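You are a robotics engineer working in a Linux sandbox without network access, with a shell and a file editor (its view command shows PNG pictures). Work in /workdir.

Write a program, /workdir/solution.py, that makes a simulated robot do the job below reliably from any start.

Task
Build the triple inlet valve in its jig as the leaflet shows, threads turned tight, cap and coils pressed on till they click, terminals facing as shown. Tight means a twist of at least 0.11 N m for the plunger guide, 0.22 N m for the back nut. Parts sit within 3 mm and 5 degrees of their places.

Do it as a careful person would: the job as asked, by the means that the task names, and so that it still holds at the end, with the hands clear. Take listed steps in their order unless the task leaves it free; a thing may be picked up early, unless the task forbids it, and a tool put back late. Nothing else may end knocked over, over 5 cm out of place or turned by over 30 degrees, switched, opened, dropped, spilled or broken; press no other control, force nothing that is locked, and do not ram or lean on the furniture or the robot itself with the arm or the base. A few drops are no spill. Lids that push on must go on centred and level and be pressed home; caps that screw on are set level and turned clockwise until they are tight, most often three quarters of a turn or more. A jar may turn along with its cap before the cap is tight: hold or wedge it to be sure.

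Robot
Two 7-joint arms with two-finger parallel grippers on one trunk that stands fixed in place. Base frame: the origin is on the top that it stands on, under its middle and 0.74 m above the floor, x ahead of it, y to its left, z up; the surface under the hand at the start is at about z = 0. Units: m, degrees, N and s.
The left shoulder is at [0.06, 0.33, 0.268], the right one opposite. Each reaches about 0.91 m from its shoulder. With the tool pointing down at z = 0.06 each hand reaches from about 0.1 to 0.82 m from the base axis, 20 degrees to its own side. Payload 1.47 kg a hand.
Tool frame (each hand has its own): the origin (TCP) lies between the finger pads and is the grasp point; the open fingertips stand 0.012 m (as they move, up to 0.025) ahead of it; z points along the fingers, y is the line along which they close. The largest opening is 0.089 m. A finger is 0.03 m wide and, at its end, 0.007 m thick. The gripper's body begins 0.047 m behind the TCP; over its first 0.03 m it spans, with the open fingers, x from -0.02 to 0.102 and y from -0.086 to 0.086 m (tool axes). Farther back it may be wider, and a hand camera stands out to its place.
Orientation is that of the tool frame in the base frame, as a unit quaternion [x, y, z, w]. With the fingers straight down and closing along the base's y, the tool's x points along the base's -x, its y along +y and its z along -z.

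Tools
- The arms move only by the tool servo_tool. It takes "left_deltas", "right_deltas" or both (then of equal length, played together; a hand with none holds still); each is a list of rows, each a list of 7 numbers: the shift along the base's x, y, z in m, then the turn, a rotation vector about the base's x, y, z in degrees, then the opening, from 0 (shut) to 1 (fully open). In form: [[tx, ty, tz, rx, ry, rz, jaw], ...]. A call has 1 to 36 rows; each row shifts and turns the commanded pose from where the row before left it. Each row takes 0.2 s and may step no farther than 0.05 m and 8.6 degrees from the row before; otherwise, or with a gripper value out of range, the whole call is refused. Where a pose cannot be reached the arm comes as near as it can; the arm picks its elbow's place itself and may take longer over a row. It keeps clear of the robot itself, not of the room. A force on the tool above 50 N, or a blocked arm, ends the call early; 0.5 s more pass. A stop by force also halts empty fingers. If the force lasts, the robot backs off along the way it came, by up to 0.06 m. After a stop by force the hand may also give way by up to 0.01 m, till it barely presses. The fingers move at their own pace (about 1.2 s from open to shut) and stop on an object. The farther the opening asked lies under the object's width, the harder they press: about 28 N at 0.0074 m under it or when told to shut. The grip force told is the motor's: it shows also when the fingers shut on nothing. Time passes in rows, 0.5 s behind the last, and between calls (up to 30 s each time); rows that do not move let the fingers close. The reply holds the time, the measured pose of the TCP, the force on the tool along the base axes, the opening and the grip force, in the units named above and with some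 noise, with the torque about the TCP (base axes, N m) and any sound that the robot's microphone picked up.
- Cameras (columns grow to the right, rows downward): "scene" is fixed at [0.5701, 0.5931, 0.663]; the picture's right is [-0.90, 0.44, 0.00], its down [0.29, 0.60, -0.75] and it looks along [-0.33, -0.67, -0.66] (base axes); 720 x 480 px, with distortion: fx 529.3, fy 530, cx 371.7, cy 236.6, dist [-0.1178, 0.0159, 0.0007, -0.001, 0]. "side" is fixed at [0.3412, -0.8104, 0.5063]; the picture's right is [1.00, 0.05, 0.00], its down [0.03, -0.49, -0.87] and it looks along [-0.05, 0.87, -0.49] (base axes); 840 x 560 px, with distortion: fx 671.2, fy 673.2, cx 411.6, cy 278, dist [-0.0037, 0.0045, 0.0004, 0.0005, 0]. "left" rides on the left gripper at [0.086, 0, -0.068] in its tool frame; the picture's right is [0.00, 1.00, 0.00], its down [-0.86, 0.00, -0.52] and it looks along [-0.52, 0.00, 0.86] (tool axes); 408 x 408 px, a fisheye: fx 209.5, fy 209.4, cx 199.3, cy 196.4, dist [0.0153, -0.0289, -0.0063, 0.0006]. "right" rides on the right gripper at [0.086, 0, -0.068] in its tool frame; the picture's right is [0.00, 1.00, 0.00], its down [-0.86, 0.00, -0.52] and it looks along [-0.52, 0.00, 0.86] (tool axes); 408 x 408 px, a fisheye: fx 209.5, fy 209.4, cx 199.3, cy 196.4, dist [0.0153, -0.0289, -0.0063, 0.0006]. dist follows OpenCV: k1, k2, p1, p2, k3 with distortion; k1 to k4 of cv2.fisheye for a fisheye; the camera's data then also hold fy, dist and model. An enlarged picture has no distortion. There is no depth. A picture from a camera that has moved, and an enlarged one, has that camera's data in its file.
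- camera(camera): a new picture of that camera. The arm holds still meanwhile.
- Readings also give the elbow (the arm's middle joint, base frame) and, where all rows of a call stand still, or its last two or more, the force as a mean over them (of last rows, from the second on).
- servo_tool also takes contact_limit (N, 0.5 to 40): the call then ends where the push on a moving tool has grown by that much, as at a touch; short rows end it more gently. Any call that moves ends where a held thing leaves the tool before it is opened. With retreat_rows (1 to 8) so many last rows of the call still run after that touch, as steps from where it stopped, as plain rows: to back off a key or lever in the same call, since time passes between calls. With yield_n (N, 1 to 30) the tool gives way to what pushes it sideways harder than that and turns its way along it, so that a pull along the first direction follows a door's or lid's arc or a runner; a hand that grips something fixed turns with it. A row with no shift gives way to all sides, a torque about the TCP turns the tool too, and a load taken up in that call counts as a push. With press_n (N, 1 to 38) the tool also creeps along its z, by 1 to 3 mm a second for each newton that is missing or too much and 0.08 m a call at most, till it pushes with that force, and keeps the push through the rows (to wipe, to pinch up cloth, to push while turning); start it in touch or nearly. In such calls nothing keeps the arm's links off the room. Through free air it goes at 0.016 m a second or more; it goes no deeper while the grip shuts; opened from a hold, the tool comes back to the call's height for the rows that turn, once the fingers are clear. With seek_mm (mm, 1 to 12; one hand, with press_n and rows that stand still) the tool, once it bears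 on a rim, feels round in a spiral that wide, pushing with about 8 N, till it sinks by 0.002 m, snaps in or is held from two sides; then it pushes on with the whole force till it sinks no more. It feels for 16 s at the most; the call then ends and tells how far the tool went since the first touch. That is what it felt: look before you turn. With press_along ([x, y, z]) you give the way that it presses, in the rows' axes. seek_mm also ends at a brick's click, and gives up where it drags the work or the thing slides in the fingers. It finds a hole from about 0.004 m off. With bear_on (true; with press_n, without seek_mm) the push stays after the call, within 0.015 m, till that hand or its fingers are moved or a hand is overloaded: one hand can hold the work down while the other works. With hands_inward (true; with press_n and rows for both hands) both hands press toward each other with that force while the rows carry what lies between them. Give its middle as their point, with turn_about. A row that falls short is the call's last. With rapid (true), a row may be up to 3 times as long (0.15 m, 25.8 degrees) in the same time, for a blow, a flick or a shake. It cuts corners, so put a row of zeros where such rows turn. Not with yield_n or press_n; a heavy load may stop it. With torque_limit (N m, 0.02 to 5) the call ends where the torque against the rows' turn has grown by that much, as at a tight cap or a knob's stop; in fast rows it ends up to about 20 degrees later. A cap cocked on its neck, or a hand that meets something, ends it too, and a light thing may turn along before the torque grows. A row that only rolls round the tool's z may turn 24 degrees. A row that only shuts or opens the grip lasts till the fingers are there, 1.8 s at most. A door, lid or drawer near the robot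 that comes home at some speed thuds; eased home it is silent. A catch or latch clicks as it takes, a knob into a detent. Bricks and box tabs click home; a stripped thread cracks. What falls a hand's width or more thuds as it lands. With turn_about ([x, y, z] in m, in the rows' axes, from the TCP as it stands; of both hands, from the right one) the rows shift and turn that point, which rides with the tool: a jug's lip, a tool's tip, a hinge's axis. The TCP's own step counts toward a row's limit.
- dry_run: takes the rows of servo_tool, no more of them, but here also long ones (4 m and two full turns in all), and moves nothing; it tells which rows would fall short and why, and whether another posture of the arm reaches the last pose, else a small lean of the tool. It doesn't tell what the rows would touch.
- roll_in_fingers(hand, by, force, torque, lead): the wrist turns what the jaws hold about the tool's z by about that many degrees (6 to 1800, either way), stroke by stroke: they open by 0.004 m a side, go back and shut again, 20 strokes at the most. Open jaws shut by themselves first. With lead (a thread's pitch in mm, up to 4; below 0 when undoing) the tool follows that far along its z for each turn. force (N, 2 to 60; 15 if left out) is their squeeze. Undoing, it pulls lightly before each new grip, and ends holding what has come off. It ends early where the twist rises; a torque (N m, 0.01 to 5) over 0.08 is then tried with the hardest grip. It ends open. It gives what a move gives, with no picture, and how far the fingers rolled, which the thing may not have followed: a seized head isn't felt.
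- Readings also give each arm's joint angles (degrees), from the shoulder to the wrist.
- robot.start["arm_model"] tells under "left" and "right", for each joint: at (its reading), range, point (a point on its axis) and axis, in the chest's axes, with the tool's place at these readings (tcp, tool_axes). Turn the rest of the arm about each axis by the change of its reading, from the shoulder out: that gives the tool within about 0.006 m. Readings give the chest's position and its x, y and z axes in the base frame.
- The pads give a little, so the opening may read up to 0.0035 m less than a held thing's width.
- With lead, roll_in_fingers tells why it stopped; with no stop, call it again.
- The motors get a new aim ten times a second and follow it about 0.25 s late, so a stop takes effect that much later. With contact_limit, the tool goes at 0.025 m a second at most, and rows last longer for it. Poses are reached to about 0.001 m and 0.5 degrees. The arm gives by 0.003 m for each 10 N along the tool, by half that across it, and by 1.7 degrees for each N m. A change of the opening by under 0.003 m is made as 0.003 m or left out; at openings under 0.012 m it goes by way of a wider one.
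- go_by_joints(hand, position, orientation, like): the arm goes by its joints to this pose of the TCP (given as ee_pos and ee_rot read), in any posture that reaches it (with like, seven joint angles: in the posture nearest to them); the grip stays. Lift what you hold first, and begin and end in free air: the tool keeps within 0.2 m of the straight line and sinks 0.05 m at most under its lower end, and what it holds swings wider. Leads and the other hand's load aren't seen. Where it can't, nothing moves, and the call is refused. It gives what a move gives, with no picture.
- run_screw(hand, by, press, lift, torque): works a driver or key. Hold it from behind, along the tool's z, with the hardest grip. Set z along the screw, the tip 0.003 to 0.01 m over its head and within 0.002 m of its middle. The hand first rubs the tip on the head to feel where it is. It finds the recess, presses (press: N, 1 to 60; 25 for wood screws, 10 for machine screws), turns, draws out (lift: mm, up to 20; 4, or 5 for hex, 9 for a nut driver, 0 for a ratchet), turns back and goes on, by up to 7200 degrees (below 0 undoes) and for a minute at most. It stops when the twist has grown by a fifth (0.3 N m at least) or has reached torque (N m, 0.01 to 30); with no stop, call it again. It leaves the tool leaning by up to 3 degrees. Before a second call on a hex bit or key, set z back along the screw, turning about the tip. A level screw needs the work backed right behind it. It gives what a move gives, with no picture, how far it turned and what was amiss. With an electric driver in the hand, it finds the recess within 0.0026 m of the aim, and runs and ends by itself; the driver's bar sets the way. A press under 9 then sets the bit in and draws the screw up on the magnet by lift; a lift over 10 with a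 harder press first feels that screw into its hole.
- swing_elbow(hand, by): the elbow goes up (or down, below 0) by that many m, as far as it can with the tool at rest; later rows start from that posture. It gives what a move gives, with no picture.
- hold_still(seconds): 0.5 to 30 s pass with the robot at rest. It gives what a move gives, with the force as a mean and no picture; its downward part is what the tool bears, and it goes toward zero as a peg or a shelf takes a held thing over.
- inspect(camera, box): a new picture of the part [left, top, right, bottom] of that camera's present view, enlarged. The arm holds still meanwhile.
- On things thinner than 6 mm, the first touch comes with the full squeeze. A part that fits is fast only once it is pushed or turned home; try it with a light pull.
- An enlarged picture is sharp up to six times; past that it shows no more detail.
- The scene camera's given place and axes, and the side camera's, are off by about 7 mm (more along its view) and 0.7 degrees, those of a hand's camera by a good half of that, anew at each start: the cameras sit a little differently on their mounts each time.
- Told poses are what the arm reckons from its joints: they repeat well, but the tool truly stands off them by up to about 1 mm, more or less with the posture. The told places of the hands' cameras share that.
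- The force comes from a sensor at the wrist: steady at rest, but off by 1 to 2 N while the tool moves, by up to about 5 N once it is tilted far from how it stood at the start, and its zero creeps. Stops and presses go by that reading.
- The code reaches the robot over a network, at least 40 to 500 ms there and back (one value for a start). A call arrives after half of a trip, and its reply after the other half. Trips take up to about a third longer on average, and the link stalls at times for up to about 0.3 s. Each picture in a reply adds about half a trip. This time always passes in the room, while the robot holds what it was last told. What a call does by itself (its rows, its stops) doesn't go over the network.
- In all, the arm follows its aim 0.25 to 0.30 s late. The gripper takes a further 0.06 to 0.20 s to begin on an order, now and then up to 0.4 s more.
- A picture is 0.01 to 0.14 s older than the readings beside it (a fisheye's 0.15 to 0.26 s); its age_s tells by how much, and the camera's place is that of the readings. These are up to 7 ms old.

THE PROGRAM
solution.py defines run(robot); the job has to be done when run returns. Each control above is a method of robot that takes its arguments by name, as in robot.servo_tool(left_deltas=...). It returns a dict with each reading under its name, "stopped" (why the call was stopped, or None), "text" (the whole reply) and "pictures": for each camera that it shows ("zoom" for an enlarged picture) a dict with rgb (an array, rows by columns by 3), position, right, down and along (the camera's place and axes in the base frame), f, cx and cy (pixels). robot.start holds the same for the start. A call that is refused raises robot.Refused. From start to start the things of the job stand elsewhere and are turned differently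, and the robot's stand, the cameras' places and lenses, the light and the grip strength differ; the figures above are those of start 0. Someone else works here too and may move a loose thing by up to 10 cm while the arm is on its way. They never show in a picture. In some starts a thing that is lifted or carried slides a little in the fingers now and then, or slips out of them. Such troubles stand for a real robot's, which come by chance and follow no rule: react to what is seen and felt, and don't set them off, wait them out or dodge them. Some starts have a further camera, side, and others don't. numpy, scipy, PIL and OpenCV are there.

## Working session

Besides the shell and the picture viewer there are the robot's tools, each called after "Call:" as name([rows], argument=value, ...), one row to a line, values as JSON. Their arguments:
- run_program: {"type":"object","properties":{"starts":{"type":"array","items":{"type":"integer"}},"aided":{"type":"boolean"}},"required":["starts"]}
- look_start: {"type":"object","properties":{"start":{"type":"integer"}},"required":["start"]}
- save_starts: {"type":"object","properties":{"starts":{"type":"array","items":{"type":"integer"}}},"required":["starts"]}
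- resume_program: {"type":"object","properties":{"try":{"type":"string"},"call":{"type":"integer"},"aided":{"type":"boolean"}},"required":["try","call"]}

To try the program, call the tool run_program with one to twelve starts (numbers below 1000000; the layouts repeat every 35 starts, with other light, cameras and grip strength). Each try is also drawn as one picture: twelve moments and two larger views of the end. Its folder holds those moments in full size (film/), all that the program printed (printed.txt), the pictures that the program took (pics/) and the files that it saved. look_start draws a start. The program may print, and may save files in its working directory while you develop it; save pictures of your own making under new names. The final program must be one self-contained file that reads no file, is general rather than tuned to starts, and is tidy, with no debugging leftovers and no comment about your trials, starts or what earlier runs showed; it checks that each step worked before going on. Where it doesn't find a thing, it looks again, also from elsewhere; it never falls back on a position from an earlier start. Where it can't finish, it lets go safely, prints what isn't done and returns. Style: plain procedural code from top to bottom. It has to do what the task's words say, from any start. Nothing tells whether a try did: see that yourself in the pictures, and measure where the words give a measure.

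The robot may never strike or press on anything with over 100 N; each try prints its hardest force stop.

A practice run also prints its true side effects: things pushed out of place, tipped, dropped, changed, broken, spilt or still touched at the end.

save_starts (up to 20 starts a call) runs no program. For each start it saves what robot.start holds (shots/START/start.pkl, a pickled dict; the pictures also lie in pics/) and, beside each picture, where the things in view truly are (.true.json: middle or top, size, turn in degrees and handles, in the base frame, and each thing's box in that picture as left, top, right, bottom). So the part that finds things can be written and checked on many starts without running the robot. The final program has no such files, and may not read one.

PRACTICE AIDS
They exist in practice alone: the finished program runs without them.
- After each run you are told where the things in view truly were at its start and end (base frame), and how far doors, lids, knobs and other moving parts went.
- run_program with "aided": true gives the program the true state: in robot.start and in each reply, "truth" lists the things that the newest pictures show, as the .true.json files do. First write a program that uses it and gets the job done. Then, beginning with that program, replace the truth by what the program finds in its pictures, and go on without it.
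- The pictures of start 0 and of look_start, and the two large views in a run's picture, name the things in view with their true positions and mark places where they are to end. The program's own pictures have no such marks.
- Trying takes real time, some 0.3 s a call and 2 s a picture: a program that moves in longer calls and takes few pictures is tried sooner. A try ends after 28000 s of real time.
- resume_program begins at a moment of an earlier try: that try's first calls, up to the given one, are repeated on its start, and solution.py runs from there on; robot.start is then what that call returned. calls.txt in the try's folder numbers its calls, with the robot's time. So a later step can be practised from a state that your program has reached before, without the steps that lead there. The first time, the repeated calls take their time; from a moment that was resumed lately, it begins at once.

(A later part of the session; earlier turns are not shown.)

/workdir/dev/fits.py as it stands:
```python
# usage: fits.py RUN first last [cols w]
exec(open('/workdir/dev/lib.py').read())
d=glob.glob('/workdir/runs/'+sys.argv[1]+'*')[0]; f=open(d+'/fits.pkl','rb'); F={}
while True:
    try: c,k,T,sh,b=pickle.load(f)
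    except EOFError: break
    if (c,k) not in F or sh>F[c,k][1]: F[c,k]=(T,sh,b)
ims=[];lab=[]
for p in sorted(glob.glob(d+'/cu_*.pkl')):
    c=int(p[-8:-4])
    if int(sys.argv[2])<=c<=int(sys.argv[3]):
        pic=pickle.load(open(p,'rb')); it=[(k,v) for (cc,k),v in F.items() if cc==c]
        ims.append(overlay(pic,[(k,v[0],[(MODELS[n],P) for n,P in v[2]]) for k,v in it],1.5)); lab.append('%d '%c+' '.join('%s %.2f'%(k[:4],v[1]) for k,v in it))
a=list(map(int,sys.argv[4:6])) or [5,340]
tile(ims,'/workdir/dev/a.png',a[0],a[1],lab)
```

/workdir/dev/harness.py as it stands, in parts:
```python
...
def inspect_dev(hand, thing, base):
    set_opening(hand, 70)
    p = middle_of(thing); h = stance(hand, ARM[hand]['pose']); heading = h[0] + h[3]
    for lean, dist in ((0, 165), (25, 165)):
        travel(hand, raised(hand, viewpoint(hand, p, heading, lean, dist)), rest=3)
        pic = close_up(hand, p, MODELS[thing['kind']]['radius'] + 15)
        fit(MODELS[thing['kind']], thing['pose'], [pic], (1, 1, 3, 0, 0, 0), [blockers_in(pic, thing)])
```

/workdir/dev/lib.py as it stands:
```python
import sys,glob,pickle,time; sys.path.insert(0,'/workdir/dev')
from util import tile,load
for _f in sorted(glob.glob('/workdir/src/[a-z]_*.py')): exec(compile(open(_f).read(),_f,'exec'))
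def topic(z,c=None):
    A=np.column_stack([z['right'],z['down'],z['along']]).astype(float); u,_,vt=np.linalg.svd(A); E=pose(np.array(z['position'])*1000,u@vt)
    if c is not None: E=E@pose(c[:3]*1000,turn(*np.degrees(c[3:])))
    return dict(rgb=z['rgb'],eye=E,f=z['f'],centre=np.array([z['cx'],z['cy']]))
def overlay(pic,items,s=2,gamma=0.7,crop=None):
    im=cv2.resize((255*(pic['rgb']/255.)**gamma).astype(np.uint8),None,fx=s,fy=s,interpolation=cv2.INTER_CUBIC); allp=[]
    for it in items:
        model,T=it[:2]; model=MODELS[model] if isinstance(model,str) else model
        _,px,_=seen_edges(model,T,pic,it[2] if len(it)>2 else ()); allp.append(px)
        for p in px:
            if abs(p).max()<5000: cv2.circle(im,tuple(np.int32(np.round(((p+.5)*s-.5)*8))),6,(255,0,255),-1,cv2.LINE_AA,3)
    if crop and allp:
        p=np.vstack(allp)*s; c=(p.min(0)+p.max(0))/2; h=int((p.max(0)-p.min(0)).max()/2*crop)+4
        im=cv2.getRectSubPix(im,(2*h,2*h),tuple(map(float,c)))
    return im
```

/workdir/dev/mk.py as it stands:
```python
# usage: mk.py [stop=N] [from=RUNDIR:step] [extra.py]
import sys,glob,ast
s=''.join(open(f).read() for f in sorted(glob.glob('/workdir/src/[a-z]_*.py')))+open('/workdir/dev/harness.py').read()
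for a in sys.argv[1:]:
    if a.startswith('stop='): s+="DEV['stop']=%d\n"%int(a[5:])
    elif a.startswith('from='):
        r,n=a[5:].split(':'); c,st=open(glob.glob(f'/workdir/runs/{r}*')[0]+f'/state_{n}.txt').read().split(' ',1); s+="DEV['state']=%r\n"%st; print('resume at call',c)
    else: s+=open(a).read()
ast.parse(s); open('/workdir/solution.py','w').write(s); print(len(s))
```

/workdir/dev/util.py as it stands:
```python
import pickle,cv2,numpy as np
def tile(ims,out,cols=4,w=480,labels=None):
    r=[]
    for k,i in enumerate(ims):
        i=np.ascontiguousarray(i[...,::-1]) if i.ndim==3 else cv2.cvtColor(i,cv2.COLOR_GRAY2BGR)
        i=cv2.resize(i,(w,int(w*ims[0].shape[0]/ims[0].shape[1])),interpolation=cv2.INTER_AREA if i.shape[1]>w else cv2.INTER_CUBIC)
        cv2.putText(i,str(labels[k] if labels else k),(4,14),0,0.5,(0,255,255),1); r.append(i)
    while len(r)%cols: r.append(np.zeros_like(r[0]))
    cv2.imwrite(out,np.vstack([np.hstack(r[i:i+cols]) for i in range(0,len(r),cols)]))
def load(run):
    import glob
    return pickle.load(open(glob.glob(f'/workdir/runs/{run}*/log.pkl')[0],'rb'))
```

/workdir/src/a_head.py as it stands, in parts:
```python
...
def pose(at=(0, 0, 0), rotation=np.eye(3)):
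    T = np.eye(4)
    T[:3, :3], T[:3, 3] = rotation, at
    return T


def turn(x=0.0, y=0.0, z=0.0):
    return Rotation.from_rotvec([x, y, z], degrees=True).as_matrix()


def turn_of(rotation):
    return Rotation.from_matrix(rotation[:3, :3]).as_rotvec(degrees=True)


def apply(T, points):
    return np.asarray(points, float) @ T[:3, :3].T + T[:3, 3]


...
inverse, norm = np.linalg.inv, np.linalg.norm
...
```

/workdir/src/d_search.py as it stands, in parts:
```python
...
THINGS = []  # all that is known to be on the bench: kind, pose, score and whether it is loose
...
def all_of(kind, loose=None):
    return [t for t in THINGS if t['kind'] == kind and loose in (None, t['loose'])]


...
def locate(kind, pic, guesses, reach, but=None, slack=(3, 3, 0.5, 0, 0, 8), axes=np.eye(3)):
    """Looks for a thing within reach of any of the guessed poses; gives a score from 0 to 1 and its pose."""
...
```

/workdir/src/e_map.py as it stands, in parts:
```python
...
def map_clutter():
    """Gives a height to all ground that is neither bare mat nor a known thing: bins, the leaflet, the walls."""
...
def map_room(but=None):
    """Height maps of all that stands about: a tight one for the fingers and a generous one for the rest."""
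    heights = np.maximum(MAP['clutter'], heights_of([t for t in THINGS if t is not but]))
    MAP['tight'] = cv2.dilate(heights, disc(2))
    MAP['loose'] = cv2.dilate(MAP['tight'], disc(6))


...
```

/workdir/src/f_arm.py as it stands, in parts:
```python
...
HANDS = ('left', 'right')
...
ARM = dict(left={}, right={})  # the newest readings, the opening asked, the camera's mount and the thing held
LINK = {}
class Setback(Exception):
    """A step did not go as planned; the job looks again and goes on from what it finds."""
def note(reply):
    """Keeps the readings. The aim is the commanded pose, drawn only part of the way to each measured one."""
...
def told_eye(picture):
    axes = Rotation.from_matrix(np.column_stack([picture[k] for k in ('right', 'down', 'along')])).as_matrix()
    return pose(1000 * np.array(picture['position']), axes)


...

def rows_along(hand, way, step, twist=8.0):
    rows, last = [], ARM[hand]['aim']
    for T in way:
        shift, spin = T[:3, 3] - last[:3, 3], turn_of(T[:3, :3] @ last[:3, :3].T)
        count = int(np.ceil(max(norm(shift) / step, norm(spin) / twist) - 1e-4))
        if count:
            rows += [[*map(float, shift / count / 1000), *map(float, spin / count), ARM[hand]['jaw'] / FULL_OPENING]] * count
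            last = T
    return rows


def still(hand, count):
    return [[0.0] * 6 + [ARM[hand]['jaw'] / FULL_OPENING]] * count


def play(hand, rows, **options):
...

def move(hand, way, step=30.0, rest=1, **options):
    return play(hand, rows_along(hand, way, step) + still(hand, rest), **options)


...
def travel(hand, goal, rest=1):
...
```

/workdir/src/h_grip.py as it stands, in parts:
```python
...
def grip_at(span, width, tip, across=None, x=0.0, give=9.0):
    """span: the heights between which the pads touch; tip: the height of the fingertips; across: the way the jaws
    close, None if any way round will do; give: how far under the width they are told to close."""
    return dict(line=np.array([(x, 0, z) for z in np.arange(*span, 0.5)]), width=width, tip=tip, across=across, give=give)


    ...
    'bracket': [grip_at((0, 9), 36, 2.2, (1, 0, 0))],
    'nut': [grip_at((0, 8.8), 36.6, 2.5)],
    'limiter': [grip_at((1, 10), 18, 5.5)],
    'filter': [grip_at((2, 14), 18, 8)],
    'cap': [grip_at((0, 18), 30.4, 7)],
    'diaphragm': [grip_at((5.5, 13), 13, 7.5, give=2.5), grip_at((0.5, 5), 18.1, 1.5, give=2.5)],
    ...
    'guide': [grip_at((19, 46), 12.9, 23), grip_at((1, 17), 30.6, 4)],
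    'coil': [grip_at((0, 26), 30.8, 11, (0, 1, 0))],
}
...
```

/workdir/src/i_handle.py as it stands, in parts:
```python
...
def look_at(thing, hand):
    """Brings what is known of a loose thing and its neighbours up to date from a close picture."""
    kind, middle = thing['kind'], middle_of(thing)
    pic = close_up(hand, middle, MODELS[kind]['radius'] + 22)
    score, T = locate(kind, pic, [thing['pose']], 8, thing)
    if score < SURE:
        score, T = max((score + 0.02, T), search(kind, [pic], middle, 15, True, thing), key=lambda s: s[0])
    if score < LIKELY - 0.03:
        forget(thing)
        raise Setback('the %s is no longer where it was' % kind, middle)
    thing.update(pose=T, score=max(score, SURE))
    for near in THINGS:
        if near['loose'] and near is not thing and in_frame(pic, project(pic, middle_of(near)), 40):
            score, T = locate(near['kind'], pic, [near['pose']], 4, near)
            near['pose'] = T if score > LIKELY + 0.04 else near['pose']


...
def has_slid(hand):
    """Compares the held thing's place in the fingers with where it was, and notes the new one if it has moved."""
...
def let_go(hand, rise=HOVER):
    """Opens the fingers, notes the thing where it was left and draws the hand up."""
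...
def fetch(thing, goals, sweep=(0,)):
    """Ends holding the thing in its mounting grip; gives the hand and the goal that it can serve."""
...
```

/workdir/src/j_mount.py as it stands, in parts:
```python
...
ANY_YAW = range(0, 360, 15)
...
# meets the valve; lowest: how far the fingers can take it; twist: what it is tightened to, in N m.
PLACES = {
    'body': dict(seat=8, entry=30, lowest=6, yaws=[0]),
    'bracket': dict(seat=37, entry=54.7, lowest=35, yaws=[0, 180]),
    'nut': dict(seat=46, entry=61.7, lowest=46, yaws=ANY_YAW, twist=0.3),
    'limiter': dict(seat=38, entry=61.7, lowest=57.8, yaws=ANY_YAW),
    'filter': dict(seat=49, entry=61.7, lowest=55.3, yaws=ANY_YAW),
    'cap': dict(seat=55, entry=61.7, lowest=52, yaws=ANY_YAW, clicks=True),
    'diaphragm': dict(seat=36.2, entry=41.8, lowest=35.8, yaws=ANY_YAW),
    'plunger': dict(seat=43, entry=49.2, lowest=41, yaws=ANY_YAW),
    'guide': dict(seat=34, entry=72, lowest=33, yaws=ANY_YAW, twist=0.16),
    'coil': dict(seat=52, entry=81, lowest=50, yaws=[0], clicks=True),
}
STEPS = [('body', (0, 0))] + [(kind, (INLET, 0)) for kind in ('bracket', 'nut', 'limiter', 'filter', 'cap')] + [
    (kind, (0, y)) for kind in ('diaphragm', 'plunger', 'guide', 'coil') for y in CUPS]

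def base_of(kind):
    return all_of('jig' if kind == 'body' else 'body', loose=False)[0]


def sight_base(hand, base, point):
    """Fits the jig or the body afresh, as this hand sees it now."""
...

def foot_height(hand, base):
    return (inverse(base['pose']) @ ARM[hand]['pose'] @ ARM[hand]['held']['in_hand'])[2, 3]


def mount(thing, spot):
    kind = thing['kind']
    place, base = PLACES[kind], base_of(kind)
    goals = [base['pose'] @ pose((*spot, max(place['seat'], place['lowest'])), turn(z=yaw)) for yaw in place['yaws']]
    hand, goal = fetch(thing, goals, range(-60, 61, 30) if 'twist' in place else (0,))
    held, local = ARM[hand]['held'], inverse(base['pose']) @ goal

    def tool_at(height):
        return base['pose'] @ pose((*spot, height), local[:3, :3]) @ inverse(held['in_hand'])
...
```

View /workdir/dev/a.png

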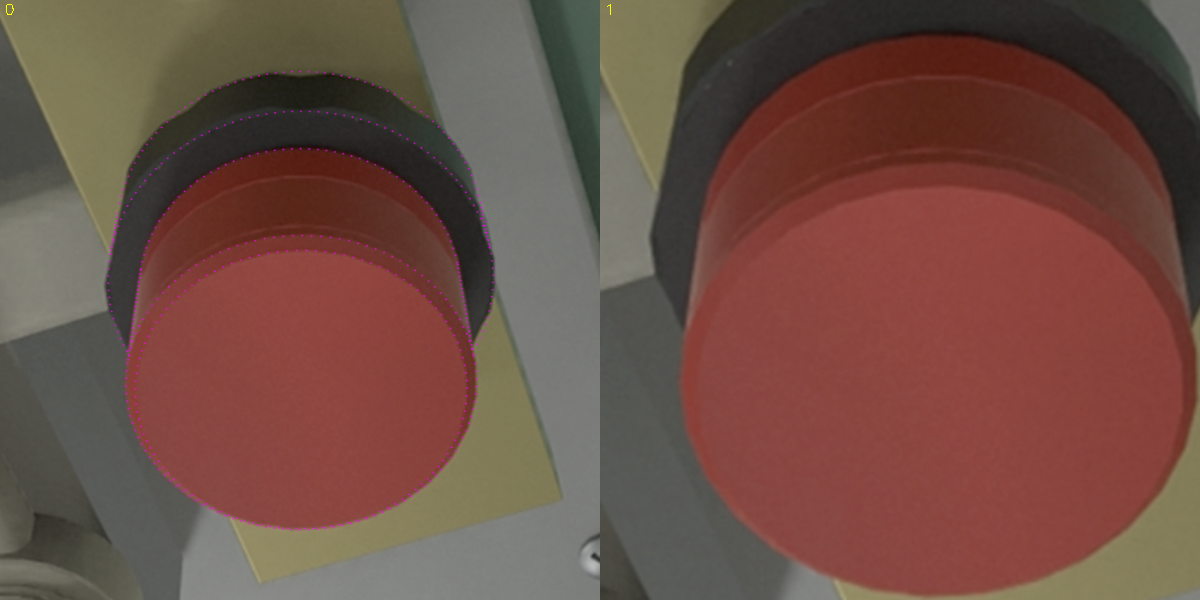

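```bash
cd /workdir; python3 - <<'E'
p='src/j_mount.py'; s=open(p).read()
a=s.index("PLACES = {"); b=s.index("STEPS =")
s=s[:a]+'''PLACES = {
    'body': dict(seat=8, entry=30, engaged=10, lowest=6, yaws=[0]),
    'bracket': dict(seat=37.1, entry=54.7, engaged=39, lowest=35, yaws=[0, 180]),
    'nut': dict(seat=46.2, entry=61.7, engaged=55, lowest=48, yaws=ANY_YAW, twist=0.3),
    'limiter': dict(seat=36.2, entry=61.7, engaged=59.5, lowest=57.8, yaws=ANY_YAW),
    'filter': dict(seat=47.2, entry=61.7, engaged=58, lowest=55.3, yaws=ANY_YAW),
    'cap': dict(seat=56.8, entry=61.7, engaged=58, lowest=54, yaws=ANY_YAW, clicks=True),
    'diaphragm': dict(seat=36.2, entry=41.8, engaged=38.5, lowest=35.8, yaws=ANY_YAW),
    'plunger': dict(seat=43, entry=49.2, engaged=45.5, lowest=41, yaws=ANY_YAW),
    'guide': dict(seat=34, entry=72.6, engaged=41, lowest=34, yaws=ANY_YAW, twist=0.16),
    'coil': dict(seat=52, entry=81, engaged=60, lowest=50, yaws=[0], clicks=True),
}
STROKE, PITCH = 120, 2.0
'''+s[b:]
a=s.index("def mount(")
s=s[:a]+'''def screw_down(hand, axis, place):
    """Turns the part on this axis clockwise in short strokes, until the twist that it takes is reached."""
    arm = ARM[hand]
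    middle, height, by = arm['pose'][:3, :3], foot_height(hand, axis), STROKE / 2
    rise = arm['pose'][2, 3] - height
    for _ in range(24):
        reply = note(LINK['robot'].roll_in_fingers(hand=hand, by=by, force=25, torque=place['twist'], lead=PITCH))
        if 'torque asked' in reply['text']:
            return
        height, by, arm['jaw'] = max(height - PITCH * by / 360, place['seat']), STROKE, arm['held']['grip']['width'] + 10
        move(hand, [pose((*axis[:2, 3], height + rise), turn(z=STROKE / 2) @ middle)], twist=22, rest=0)
    raise Setback('the %s does not come tight' % arm['held']['kind'])


def press_home(hand):
    for force in (12, 20, 30):
        if 'heard' in play(hand, still(hand, 8), press_n=force)['text']:
            return True
    return False


def mount(thing, spot):
    kind = thing['kind']
    place, base = PLACES[kind], base_of(kind)
    goals = [base['pose'] @ pose((*spot, max(place['seat'], place['lowest'])), turn(z=yaw)) for yaw in place['yaws']]
    hand, goal = fetch(thing, goals, range(-STROKE // 2, STROKE // 2 + 1, 30) if 'twist' in place else (0,))
    held, local = ARM[hand]['held'], inverse(base['pose']) @ goal

    def tool_at(height):
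        return base['pose'] @ pose((*spot, height), local[:3, :3]) @ inverse(held['in_hand'])

    map_room()
    travel(hand, tool_at(place['entry'] + 35), rest=3)
    if has_slid(hand):
        raise Setback('the %s slid in the fingers' % kind)
    sight_base(hand, base, apply(base['pose'], (*spot, place['entry'] if kind == 'body' else 42)))
    axis = base['pose'] @ pose((*spot, 0))
    move(hand, [tool_at(place['entry'] + 12)], step=15)
    move(hand, [tool_at(place['entry'] + 3)], step=5)
    reply = move(hand, [tool_at(place['lowest'])], step=3, contact_limit=4)
    print(kind, hand, 'touch', bool(reply['stopped']), round(foot_height(hand, axis), 1), end=' ')
    if foot_height(hand, axis) > place['engaged']:
        reply = play(hand, still(hand, 3), press_n=10, seek_mm=3)
        print('seek', round(foot_height(hand, axis), 1), end=' ')
    if 'clicks' in place and 'heard' not in reply['text']:
        print('press', press_home(hand), round(foot_height(hand, axis), 1), end=' ')
    if 'twist' in place:
        screw_down(hand, axis, place)
        print('tight', round(foot_height(hand, axis), 1), end=' ')
    print()
    thing = let_go(hand)
    thing.update(loose=False, pose=base['pose'] @ pose((*spot, place['seat']), local[:3, :3]))
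    map_room()
    inspect_dev(hand, thing, base)
'''
s=s.replace('''def foot_height(hand, base):
    return (inverse(base['pose']) @''','''def foot_height(hand, axis):
    return (inverse(axis) @''')
open(p,'w').write(s)
p='src/f_arm.py'; s=open(p).read()
s=s.replace('''def move(hand, way, step=30.0, rest=1, **options):
    return play(hand, rows_along(hand, way, step) + still''','''def move(hand, way, step=30.0, twist=8.0, rest=1, **options):
    return play(hand, rows_along(hand, way, step, twist) + still''')
s=s.replace("def rows_along(hand, way, step, twist=8.0):","def rows_along(hand, way, step, twist):")
open(p,'w').write(s)
p='src/i_handle.py'; s=open(p).read()
s=s.replace("score, T = locate(kind, pic, [thing['pose']], 8, thing)","score, T = locate(kind, pic, [thing['pose']], 8, thing, (3, 3, 0, 0, 0, 8))")
open(p,'w').write(s)
p='src/h_grip.py'; s=open(p).read()
s=s.replace("'nut': [grip_at((0, 8.8), 36.6, 2.5)]","'nut': [grip_at((0, 9.3), 37.4, 2.5)]").replace("'cap': [grip_at((0, 18), 30.4, 7)]","'cap': [grip_at((0, 17), 31, 7)]").replace("grip_at((0, 26), 30.8, 11, (0, 1, 0))","grip_at((0, 26.5), 31, 11, (0, 1, 0))")
open(p,'w').write(s)
E
cat > dev/x1.py <<'E'
_db=dev_begin
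def dev_begin(robot):
    n=_db(robot)
    if len(all_of('coil'))<3: THINGS.append(dict(kind='coil',pose=pose((113.8,58.3,0),turn(z=-58)),score=.7,loose=True)); map_clutter()
    return n
E
python3 dev/mk.py from=015:6 stop=13 dev/x1.py
```

```text
resume at call 403
176760
```

Call:
resume_program(try="015_start0", call=403, aided=true)

```text
start 0: the program crashed; ended at 1159 s after 255 calls; force stops 0; side effects: none; picture: runs/019_start0/film.png
truly, at the start (base frame, m): triple valve body middle [0.227, 0.007, 0.031], turned 85.0 degrees; valve diaphragm middle [0.184, 0.13, 0.007], turned 35.0 degrees; valve plunger middle [0.166, 0.18, 0.015], turned 13.0 degrees; valve diaphragm middle [0.337, 0.123, 0.007], turned 153.0 degrees; valve plunger middle [0.395, 0.151, 0.015], turned 31.0 degrees; valve diaphragm middle [0.437, 0.106, 0.007], turned 100.0 degrees; valve plunger middle [0.33, -0.216, 0.015], turned -111.0 degrees; valve bracket middle [0.329, -0.311, 0.005], turned 62.0 degrees; flow limiter middle [0.436, -0.276, 0.006], turned -42.0 degrees; basket filter middle [0.297, -0.185, 0.012], turned -65.0 degrees; plunger guide middle [0.273, 0.284, 0.015], turned -157.0 degrees; valve coil middle [0.424, -0.207, 0.013], turned 31.0 degrees; plunger guide middle [0.107, 0.234, 0.015], turned -2.0 degrees; valve coil middle [0.117, 0.053, 0.013], turned -148.0 degrees; plunger guide middle [0.397, 0.26, 0.015], turned 114.0 degrees; valve coil middle [0.092, -0.048, 0.013], turned 93.0 degrees
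truly, at the end (base frame, m): triple valve body middle [0.382, -0.05, 0.039], turned -90.0 degrees; valve diaphragm middle [0.354, 0.001, 0.051], turned -15.0 degrees; valve plunger middle [0.354, 0.001, 0.065], turned -17.0 degrees; valve diaphragm middle [0.354, -0.1, 0.051], turned 142.0 degrees; valve plunger middle [0.354, -0.05, 0.065], turned 1.0 degrees; valve diaphragm middle [0.354, -0.05, 0.051], turned 96.0 degrees; valve plunger middle [0.353, -0.1, 0.065], turned -96.0 degrees; valve bracket middle [0.409, -0.05, 0.05], turned 90.0 degrees; basket filter middle [0.409, -0.05, 0.067], turned -77.0 degrees; plunger guide middle [0.273, 0.284, 0.015], turned -157.0 degrees; valve coil middle [0.424, -0.207, 0.013], turned 31.0 degrees; plunger guide middle [0.107, 0.234, 0.015], turned -2.0 degrees; valve coil middle [0.117, 0.053, 0.013], turned -148.0 degrees; plunger guide middle [0.387, 0.136, 0.024], turned 62.0 degrees; valve coil middle [0.092, -0.048, 0.013], turned 93.0 degrees; back nut middle [0.409, -0.05, 0.058], turned -56.0 degrees
diaphragm left touch False 36.3 
diaphragm left touch True 36.0 
diaphragm right touch False 37.0 
plunger right touch True 47.4 seek 36.9 
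plunger left touch False 41.4 
plunger right touch False 41.8 
Traceback (most recent call last):
  File "solution.py", line 1315, in run
    mount(min(all_of(kind, loose=True), key=lambda t: norm(middle_of(t) - base_of(kind)['pose'][:3, 3])), spot)
    ~~~~~^^^^^^^^^^^^^^^^^^^^^^^^^^^^^^^^^^^^^^^^^^^^^^^^^^^^^^^^^^^^^^^^^^^^^^^^^^^^^^^^^^^^^^^^^^^^^^^^^^^^^^
  File "solution.py", line 1259, in mount
    hand, goal = fetch(thing, goals, range(-STROKE // 2, STROKE // 2 + 1, 30) if 'twist' in place else (0,))
                 ~~~~~^^^^^^^^^^^^^^^^^^^^^^^^^^^^^^^^^^^^^^^^^^^^^^^^^^^^^^^^^^^^^^^^^^^^^^^^^^^^^^^^^^^^^^
  File "solution.py", line 1188, in fetch
    raise Setback('the %s could not be brought into a good grip' % thing['kind'], middle_of(thing))
<run_path>.Setback: ('the guide could not be brought into a good grip', array([388. , 136. ,  23.5]))
```

```bash
cd /workdir; awk '/=== step 9/,/=== step 10/' runs/019_start0/log.txt | grep -v dry_run | cut -c1-330 | sed 's/ T \[[^]]*\]//' ; awk '/=== step 12/,0' runs/019_start0/log.txt | cut -c1-200 | sed 's/ T \[[^]]*\]//' | head -90
```

```text
=== step 9 ('plunger', (0, -50.0)) call 478 cpu 3
481 t847 servo r 2  [331.  -23.9 123.5] F [-0.3, 0.0, 0.4] w55.3 g0 j7 -37 
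482 t851 servo r 16  [ 330.  -216.3   90.1] F [0.0, -0.3, 0.7] w55.3 g0 j7 -33 
   fit 483 plunger share 0.86 moved [-1.56 -0.04 -0.01] [0. 0. 0.] [ 329.4 -215.3    0. ]
484 t854 servo r 2  [ 330.  -216.3   90. ] F [0.0, -0.1, 0.5] w22.0 g0 j7 -33 
485 t855 servo r 3  [ 329.2 -214.7   60.7] F [0.0, 0.1, 0.4] w22.0 g0 j7 -33 
486 t857 servo r 7 {'contact_limit': 5} [ 329.1 -214.4   35.2] F [-0.1, -0.1, 0.6] w22.0 g0 j7 -29 
487 t859 servo r 2  [ 329.1 -214.5   35.2] F [0.0, -0.3, 0.5] w8.0 g28 j7 -29 
   fit 488 plunger share 0.87 moved [-0.28  0.66  0.  ] [0. 0. 0.] [ 328.6 -215.    -0. ]
489 t861 servo r 4  [ 329.4 -214.6   91. ] F [0.1, 0.0, 0.0] w8.0 g28 j7 -32 
490 t864 servo r 11  [353.5 -98.2 127.7] F [0.2, -0.2, 0.7] w8.0 g27 j7 -27 
   fit 491 plunger share 0.89 moved [-0.1  -0.02  0.  ] [0.  0.9 0. ] [352.8 -98.9  92.2]
   fit 492 body share 0.58 moved [ 0.36 -0.17 -0.  ] [-0.   0.  -0.2] [353.7 -48.9   8. ]
493 t866 servo r 3  [353.4 -98.4 104.5] F [-0.1, -0.2, 0.1] w8.0 g28 j7 -25 
494 t867 servo r 3  [354.  -97.9  95.5] F [0.0, -0.2, 0.4] w8.0 g27 j7 -24 
495 t869 servo r 5 {'contact_limit': 4} [353.7 -98.   90.6] F [-0.1, -0.1, 1.2] w8.0 g28 j7 -23 stopped in row 4 (right hand): the force on the tool changed by as much as was asked; the commanded pose now lies on the row's line, as far along as the tool got
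496 t887 servo r 3 {'press_n': 10, 'seek_mm': 3} [353.6 -99.1  80.1] F [1.0, 0.4, 8.7] w8.0 g27 j7 -21 the right tool went since the first touch: [-0.0004, -0.0008, -0.0034]
497 t890 servo r 2  [353.8 -99.1  80.9] F [0.2, 0.3, 0.5] w13.7 g0 j7 -21 
498 t891 servo r 4  [ 351.8 -100.1  133. ] F [0.1, -0.5, 0.2] w13.7 g0 j7 -27 
499 t893 servo r 2  [ 351.7 -100.   132.8] F [-0.2, -0.2, 0.7] w70.9 g0 j7 -27 
500 t895 servo r 4  [ 354.7 -100.9  145.4] F [0.0, -0.3, 0.5] w70.9 g0 j7 -27 
   fit 501 plunger share 0.88 moved [-0.1   0.06 -1.  ] [-0.  0. -0.] [353.8 -99.   52. ]
502 t898 servo r 11  [ 330.7 -123.7  138.6] F [0.1, 0.1, 0.6] w70.9 g0 j7 -52 
   fit 503 plunger share 0.75 moved [-0.59  0.29 -0.05] [ 0. -0. -0.] [353.7 -99.5  50.8]
=== step 10 ('plunger', (0, 0.0)) call 503 cpu 4
=== step 12 ('guide', (0, -50.0)) call 554 cpu 5
555 t1003 servo r 28  [ 257.3 -528.5  329.5] F [-0.1, 0.0, 0.2] w70.5 g0 j7 -42 
556 dry_run left every row is in reach
557 dry_run left every row is in reach
558 t1005 servo l 2  [257.7 527.5 329.8] F [0.9, 1.1, 0.3] w55.3 g0 j7 7 
559 t1010 servo l 19  [386.8 279.8  83.8] F [0.8, 1.3, 0.2] w55.3 g0 j7 -38 
   fit 560 guide share 0.51 moved [-0.33  0.33 -0.33] [-0. -0.  0.] [405.2 238.3  15.2]
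561 t1012 servo l 2  [386.9 279.8  83.8] F [0.9, 1.3, 0.3] w27.2 g0 j7 -38 
562 t1013 servo l 3  [386.  279.8  53.4] F [0.9, 1.2, 0.2] w27.2 g0 j7 -40 
563 t1015 servo l 6 {'contact_limit': 5} [386.4 279.9  28.7] F [1.1, 1.0, 0.9] w27.2 g0 j7 -41 
564 t1018 servo l 2  [386.5 280.2  28.8] F [0.9, 1.1, 0.3] w12.7 g21 j7 -41 
   fit 565 guide share 0.58 moved [1.61 0.29 1.61] [-0.  0.  0.] [404.4 236.5  14.3]
566 t1019 servo l 4  [386.1 280.2  83.8] F [0.8, 1.2, 0.0] w12.7 g21 j7 -38 
567 t1027 servo l 36  [348.1 218.   80.9] F [1.1, 1.3, 0.3] w12.7 g21 j7 101 
568 t1030 servo l 9  [390.  149.   79.6] F [1.0, 1.1, 0.3] w12.7 g20 j7 116 
   fit 569 guide share 0.71 moved [ 0.49 -0.5  -0.3 ] [0.  0.9 0. ] [386.8 135.7  32.2]
570 t1032 servo l 2  [389.3 149.2  62.9] F [1.2, 1.0, 0.2] w12.7 g21 j7 115 
571 t1034 servo l 6 {'contact_limit': 3} [390.2 148.9  48.2] F [0.9, 1.5, 1.3] w12.7 g20 j7 114 stopped in row 6 (left hand): the force on the tool changed by as much as was ask
572 t1035 servo l 2  [390.2 149.   48.1] F [1.1, 1.2, 0.5] w18.8 g0 j7 114 
573 t1036 servo l 4  [389.5 148.6 103. ] F [1.0, 1.1, 0.2] w18.8 g0 j7 116 
574 dry_run left every row is in reach
575 dry_run left every row is in reach
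576 t1041 servo l 2  [389.7 148.7 102.7] F [1.1, 1.1, 0.3] w54.7 g0 j7 116 
577 t1046 servo l 19  [387.5 136.  103.4] F [0.9, 1.2, 0.3] w54.7 g0 j7 49 
   fit 578 guide share 0.42 moved [ 0.92 -1.33  0.  ] [0. 0. 0.] [386.4 136.1   0. ]
579 t1048 servo l 2  [388.3 135.7 103. ] F [0.8, 1.3, 0.4] w26.8 g0 j7 49 
580 t1049 servo l 3  [386.2 136.4  72.9] F [0.9, 1.0, 0.6] w26.8 g0 j7 50 
581 t1051 servo l 6 {'contact_limit': 5} [386.2 136.   47.5] F [0.9, 0.9, 0.6] w26.8 g0 j7 52 
582 t1053 servo l 2  [386.3 136.   47.6] F [0.9, 0.9, 0.6] w12.7 g23 j7 52 
   fit 583 guide share 0.54 moved [ 1.74 -0.25  0.01] [ 0. -0. -0.] [3.860e+02 1.356e+02 1.000e-01]
584 t1055 servo l 4  [386.4 136.8 102.9] F [0.8, 1.1, 0.3] w12.7 g23 j7 50 
585 t1056 servo l 4  [385.9 136.5  77.7] F [0.9, 0.9, 0.3] w12.7 g24 j7 50 
   fit 586 guide share 0.63 moved [ 0.18  0.02 -0.17] [-0.   0.1  0. ] [385.5 135.8  30.2]
587 t1058 servo l 2  [386.3 137.   62.5] F [0.7, 1.0, 0.3] w12.7 g24 j7 51 
588 t1060 servo l 6 {'contact_limit': 3} [386.6 136.7  47.7] F [0.6, 1.1, 0.8] w12.7 g23 j7 52 stopped in row 6 (left hand): the force on the tool changed by as much as was aske
589 t1062 servo l 2  [386.6 136.7  47.7] F [0.7, 1.0, 0.2] w19.2 g0 j7 52 
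590 t1063 servo l 4  [386.5 136.8 102.9] F [0.7, 1.1, 0.2] w19.2 g0 j7 49 
591 dry_run left every row is in reach
592 dry_run left every row is in reach
593 t1068 servo l 2  [386.5 136.9 102.6] F [0.8, 1.2, 0.1] w55.3 g0 j7 49 
594 t1069 servo l 4  [388.7 136.  103.6] F [0.9, 0.9, 0.1] w55.3 g0 j7 49 
   fit 595 guide share 0.42 moved [ 0.42  0.76 -0.  ] [0. 0. 0.] [385.9 136.3   0. ]
596 t1071 servo l 2  [388.7 136.  103.6] F [0.9, 1.0, 0.1] w27.2 g0 j7 49 
597 t1073 servo l 3  [386.  136.   73.1] F [0.9, 1.1, 0.2] w27.2 g0 j7 50 
598 t1075 servo l 6 {'contact_limit': 5} [385.3 136.2  48.1] F [0.8, 1.2, 0.2] w27.2 g0 j7 51 
599 t1076 servo l 2  [385.2 136.2  48.1] F [0.8, 1.2, 0.2] w12.7 g21 j7 52 
   fit 600 guide share 0.56 moved [ 1.75 -0.28 -0.  ] [0. 0. 0.] [ 3.851e+02  1.353e+02 -1.000e-01]
601 t1078 servo l 4  [384.9 136.2 102.5] F [1.0, 1.1, 0.1] w12.7 g22 j7 49 
602 t1080 servo l 4  [385.6 136.4  77.9] F [0.9, 1.1, 0.3] w12.7 g22 j7 50 
   fit 603 guide share 0.64 moved [ 0.27  0.03 -0.17] [-0.   0.1  0. ] [385.9 135.5  30.1]
604 t1082 servo l 2  [386.2 136.7  63.1] F [1.1, 1.3, 0.1] w12.7 g22 j7 51 
605 t1084 servo l 6 {'contact_limit': 3} [385.7 136.9  47.9] F [0.6, 0.9, 0.7] w12.7 g22 j7 51 stopped in row 6 (left hand): the force on the tool changed by as much as was aske
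606 t1085 servo l 2  [385.8 136.9  47.9] F [0.9, 1.0, 0.2] w19.2 g0 j7 51 
607 t1087 servo l 4  [385.3 136.7 103.6] F [0.8, 1.3, 0.1] w19.2 g0 j7 49 
608 dry_run left every row is in reach
609 dry_run left every row is in reach
610 t1091 servo l 2  [385.4 136.7 103.2] F [0.8, 1.4, 0.0] w55.3 g0 j7 49 
611 t1093 servo l 4  [388.  136.7 103. ] F [1.0, 1.3, 0.2] w55.3 g0 j7 49 
   fit 612 guide share 0.42 moved [ 1.59 -0.83  0.  ] [-0.  0.  0.] [386.7 135.3   0. ]
613 t1095 servo l 2  [388.9 136.3 103.2] F [1.0, 1.3, 0.1] w27.2 g0 j7 49 
614 t1096 servo l 3  [386.6 134.9  72.9] F [1.1, 1.1, 0.2] w27.2 g0 j7 50 
615 t1098 servo l 6 {'contact_limit': 5} [387.  134.9  47.9] F [0.8, 1.1, 0.3] w27.2 g0 j7 51 
616 t1100 servo l 2  [387.  134.9  48. ] F [0.9, 1.3, 0.5] w12.7 g22 j7 51 
   fit 617 guide share 0.56 moved [ 1.14 -0.31  0.  ] [ 0. -0. -0.] [ 3.853e+02  1.349e+02 -1.000e-01]
618 t1102 servo l 4  [386.3 135.3 102.9] F [1.0, 1.1, 0.0] w12.7 g22 j7 49 
619 t1104 servo l 4  [387.  136.   77.7] F [1.0, 1.0, -0.2] w12.7 g21 j7 50 
   fit 620 guide share 0.60 moved [ 0.05  0.07 -0.09] [-0.  0.  0.] [385.6 136.   29.9]
621 t1105 servo l 2  [386.8 136.   63.5] F [1.1, 1.1, 0.0] w12.7 g22 j7 50 
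622 t1107 servo l 6 {'contact_limit': 3} [387.5 136.5  48.1] F [1.2, 1.4, 0.7] w12.7 g21 j7 51 stopped in row 6 (left hand): the force on the tool changed by as much as was aske
623 t1109 servo l 2  [387.5 136.4  48. ] F [1.0, 1.0, 0.3] w19.2 g0 j7 51 
624 t1110 servo l 4  [387.3 136.3 103.4] F [0.9, 1.2, -0.1] w19.2 g0 j7 49 
625 dry_run left every row is in reach
626 dry_run left every row is in reach
627 t1115 servo l 2  [387.  136.4 103. ] F [1.0, 1.1, -0.1] w55.3 g0 j7 49 
628 t1117 servo l 4  [388.  135.9 102.8] F [1.0, 1.2, -0.1] w55.3 g0 j7 49 
   fit 629 guide share 0.44 moved [ 0.28 -1.27 -0.  ] [-0. -0.  0.] [385.8 136.4   0. ]
630 t1119 servo l 2  [388.  135.9 102.8] F [1.0, 1.2, 0.0] w27.2 g0 j7 49 
631 t1120 servo l 2  [385.7 137.   73.2] F [1.1, 1.1, 0.2] w27.2 g0 j7 51 
632 t1122 servo l 7 {'contact_limit': 5} [386.  136.6  47.9] F [0.8, 1.3, 0.2] w27.2 g0 j7 51 
633 t1124 servo l 2  [386.  136.6  48. ] F [0.9, 1.1, 0.4] w12.7 g21 j7 51 
   fit 634 guide share 0.57 moved [ 1.83 -0.29  0.  ] [-0.  0. -0.] [3.852e+02 1.359e+02 1.000e-01]
635 t1126 servo l 4  [385.7 136.4 103.1] F [1.1, 1.1, -0.1] w12.7 g22 j7 48 
636 t1128 servo l 4  [385.5 136.4  78. ] F [1.1, 1.1, 0.1] w12.7 g22 j7 50 
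   fit 637 guide share 0.62 moved [ 0.23  0.09 -0.13] [-0.   0.2  0. ] [385.2 135.5  29.9]
638 t1129 servo l 2  [386.2 136.7  62.7] F [1.2, 1.1, 0.0] w12.7 g22 j7 50 
639 t1131 servo l 6 {'contact_limit': 3} [386.1 136.6  48. ] F [1.0, 1.4, 0.6] w12.7 g22 j7 51 stopped in row 6 (left hand): the force on the tool changed by as much as was aske
640 t1133 servo l 2  [386.1 136.6  47.9] F [1.0, 1.3, 0.1] w19.2 g0 j7 51 
641 t1134 servo l 4  [386.1 136.9 102.8] F [1.2, 1.0, -0.1] w19.2 g0 j7 49 
642 dry_run left every row is in reach
643 dry_run left every row is in reach
```

```bash
cd /workdir; python3 dev/fits.py 019 560 586 5 380; python3 - <<'E'
exec(open('/workdir/dev/lib.py').read())
p=pickle.load(open('runs/019_start0/cu_0583.pkl','rb')); print(p['tool'].round(3))
f=open('runs/019_start0/fits.pkl','rb')
while True:
    try: c,k,T,sh,b=pickle.load(f)
    except EOFError: break
    if c in (578,583): print(c,k,T.round(2),sh)
E
```

```text
[[ 8.68000e-01 -4.97000e-01  8.00000e-03  3.84249e+02]
 [-4.97000e-01 -8.68000e-01 -1.00000e-03  1.36261e+02]
 [ 8.00000e-03 -3.00000e-03 -1.00000e+00  4.77370e+01]
 [ 0.00000e+00  0.00000e+00  0.00000e+00  1.00000e+00]]
578 guide [[ 1.7000e-01 -9.8000e-01  0.0000e+00  3.8642e+02]
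 [ 9.8000e-01  1.7000e-01  0.0000e+00  1.3608e+02]
 [ 0.0000e+00  0.0000e+00  1.0000e+00  0.0000e+00]
 [ 0.0000e+00  0.0000e+00  0.0000e+00  1.0000e+00]] 0.4200652546654012
583 guide [[ 1.7000e-01 -9.8000e-01  0.0000e+00  3.8595e+02]
 [ 9.8000e-01  1.7000e-01  0.0000e+00  1.3557e+02]
 [-0.0000e+00  0.0000e+00  1.0000e+00  1.4000e-01]
 [ 0.0000e+00  0.0000e+00  0.0000e+00  1.0000e+00]] 0.5437078274212561
```

View /workdir/dev/a.png

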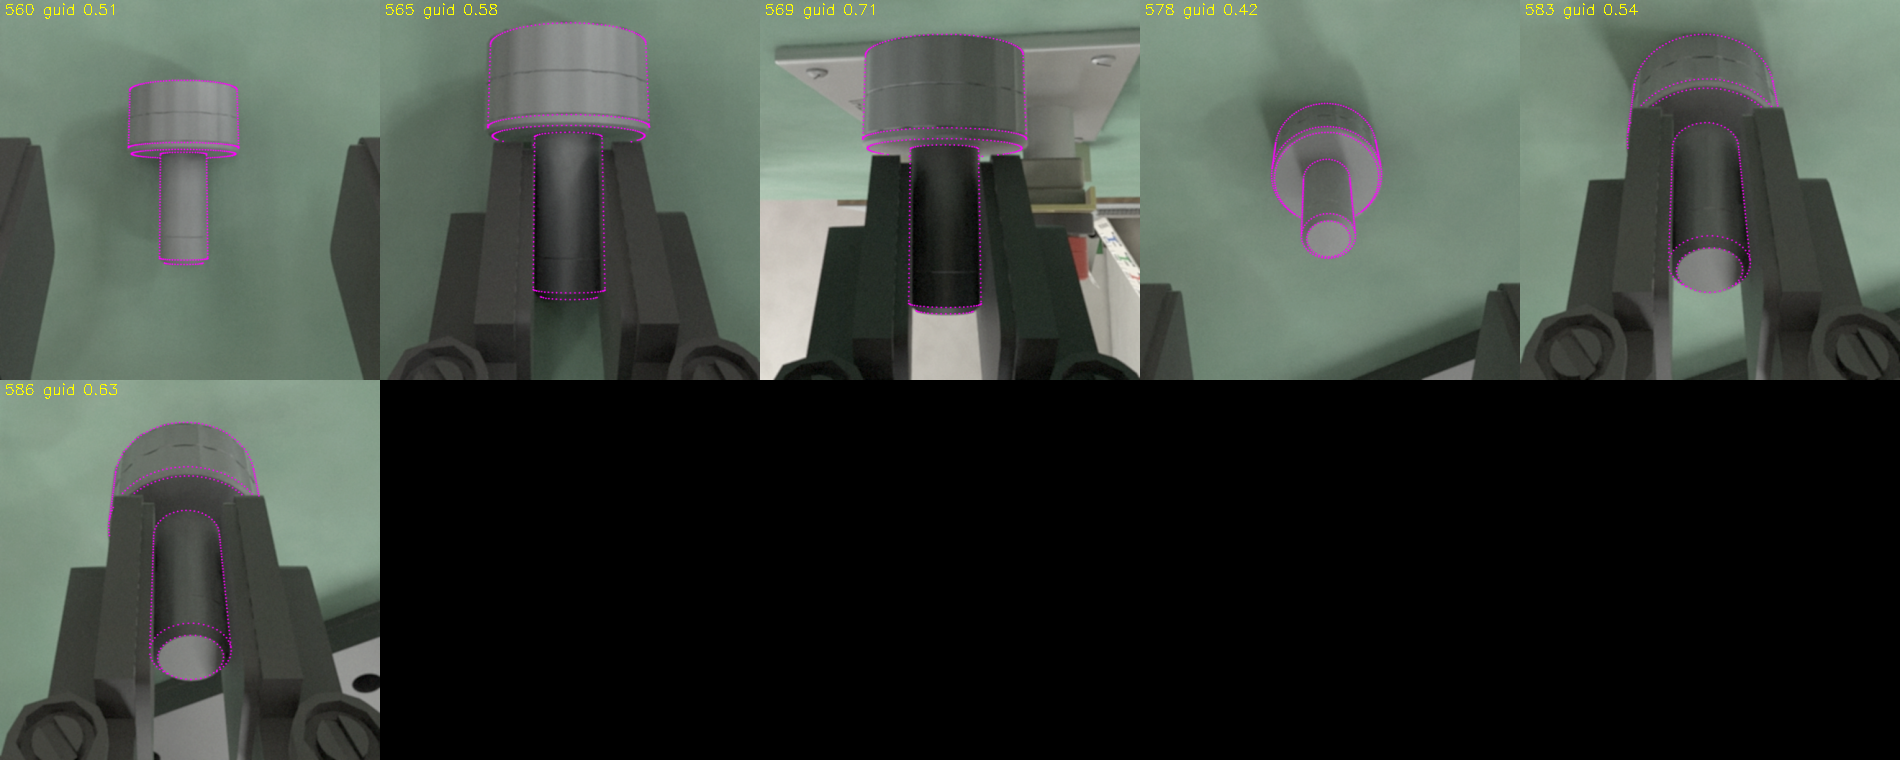

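```bash
cd /workdir; python3 - <<'E'
exec(open('/workdir/dev/lib.py').read())
import re,json
for s in (0,1,2,9):
    st=pickle.load(open(f'shots/{s}/start.pkl','rb'))
    for h in HANDS:
        P=pose(1000*np.array(st[h+'_ee_pos']),Rotation.from_quat(st[h+'_ee_rot']).as_matrix()); m=inverse(P)@told_eye(st['pictures'][h]); print(s,h,m[:3,3].round(2),turn_of(m).round(2),st[h+'_ee_rot'])
print({k:v for k,v in st['pictures']['left'].items() if k!='rgb'})
for run in ('019','015'):
  log=open(f'runs/{run}_start0/log.txt').read().split('\n'); pos={}
  for l in log:
    m=re.match(r'(\d+) t\d+ \w+ ([lr]) \d+ (?:\{.*?\})? *\[([^\]]*)\]',l)
    if m: pos[int(m[1])]=(m[2],np.array(m[3].split(),float))
  for f in sorted(glob.glob(f'runs/{run}_start0/cu_*'))[:14]:
    c=int(f[-8:-4]); p=pickle.load(open(f,'rb')); k=max(k for k in pos if k<c)
    print(c,p['hand'],((p['tool'][:3,3]-pos[k][1])@p['tool'][:3,:3]).round(2),end='; ')
E
```

```text
0 left [ 87.8  -0.2 -67.9] [-24.36 -24.47  87.63] [0.0, 1.0, 0.0, 0.0]
0 right [ 86.76   0.29 -69.17] [-24.35 -24.4   87.58] [0.001, 1.0, -0.001, 0.001]
1 left [ 87.3   0.4 -67.9] [-24.49 -24.35  87.68] [0.0, 1.0, 0.0, 0.0]
1 right [ 86.96   0.54 -68.97] [-24.38 -24.32  87.64] [0.0, 1.0, 0.001, 0.001]
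2 left [ 86.2  -0.7 -67.5] [-24.5  -24.4   87.66] [0.0, 1.0, 0.0, 0.0]
2 right [ 86.4   -0.85 -68.9 ] [-24.54 -24.38  87.55] [0.002, 1.0, 0.0, 0.0]
9 left [ 88.63  -0.8  -66.82] [-24.4  -24.45  87.48] [0.0, 1.0, 0.0, -0.001]
9 right [ 87.1  -0.5 -68.9] [-24.39 -24.41  87.47] [0.0, 1.0, 0.0, 0.0]
{'position': array([0.2799, 0.1312, 0.4131]), 'right': array([-0.0014,  1.    , -0.001 ]), 'down': array([0.8567, 0.0017, 0.5159]), 'along': array([ 5.159e-01, -1.000e-04, -8.567e-01]), 'f': 209.5, 'cx': 199.3, 'cy': 196.4, 'fy': 209.4, 'dist': array([ 0.0153, -0.0289, -0.0063,  0.0006]), 'model': 'fisheye', 'age_s': 0.177}
409 left [-1.68  1.18 -0.22]; 414 left [-1.67  1.16  0.04]; 417 left [-1.85  1.24  0.13]; 418 left [-1.85  1.24  0.13]; 426 left [-1.79  1.23 -0.04]; 428 left [-1.59  1.54 -0.14]; 433 left [-1.55  1.55  0.19]; 438 left [-1.76  1.31  0.18]; 441 left [-1.5   1.49 -0.01]; 442 left [-1.55  1.58 -0.02]; 450 left [-1.78  1.23 -0.3 ]; 452 left [-1.6   1.27 -0.09]; 459 right [ 0.03 -0.95  0.36]; 464 right [-0.26 -0.65  0.47]; 271 left [-1.42  1.44  0.19]; 276 left [-1.67  1.31 -0.33]; 279 left [-1.82  1.32 -0.08]; 280 left [-1.9   1.39 -0.08]; 291 left [-0.14  0.2  -0.06]; 293 left [0.06 0.5  0.25]; 300 right [-0.59 -0.41  0.31]; 305 right [-0.39 -0.55  0.32]; 308 right [-0.35 -0.69  0.15]; 309 right [-0.34 -0.69  0.15]; 317 right [-0.28 -0.85 -0.02]; 319 right [-0.12 -0.79  0.22]; 324 right [-0.28 -1.02  0.3 ]; 329 right [-0.16 -0.65  0.09]; 
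```

```bash
cd /workdir; python3 - <<'E'
exec(open('/workdir/dev/lib.py').read())
import re,json
D={'left':[],'right':[]}
for run in ('014','019','015'):
  log=open(f'runs/{run}_start0/log.txt').read().split('\n'); pos={}
  for l in log:
    m=re.match(r'(\d+) t\d+ \w+ ([lr]) \d+ (?:\{.*?\})? *\[([^\]]*)\]',l)
    if m: pos[int(m[1])]=(m[2],np.array(m[3].split(),float))
  for f in sorted(glob.glob(f'runs/{run}_start0/cu_*')):
    c=int(f[-8:-4]); p=pickle.load(open(f,'rb')); k=max(k for k in pos if k<c)
    D[p['hand']].append((p['tool'],p['tool'][:3,3]-pos[k][1]))
for h,v in D.items():
    A=np.vstack([np.c_[np.eye(3),T[:3,:3]] for T,d in v]); b=np.concatenate([d for T,d in v])
    x=np.linalg.lstsq(A,b,rcond=None)[0]; r=(A@x-b).reshape(-1,3); print(h,len(v),x.round(2),'resid',r.std(0).round(2),abs(r).max(0).round(2))
E
```

```text
left 54 [-1.09 -0.12  0.18 -1.24  0.37  0.19] resid [0.16 0.16 0.16] [0.66 0.67 0.34]
right 57 [-0.36  0.29  0.98 -0.27 -0.35  1.19] resid [0.16 0.15 0.15] [0.38 0.34 0.38]
```

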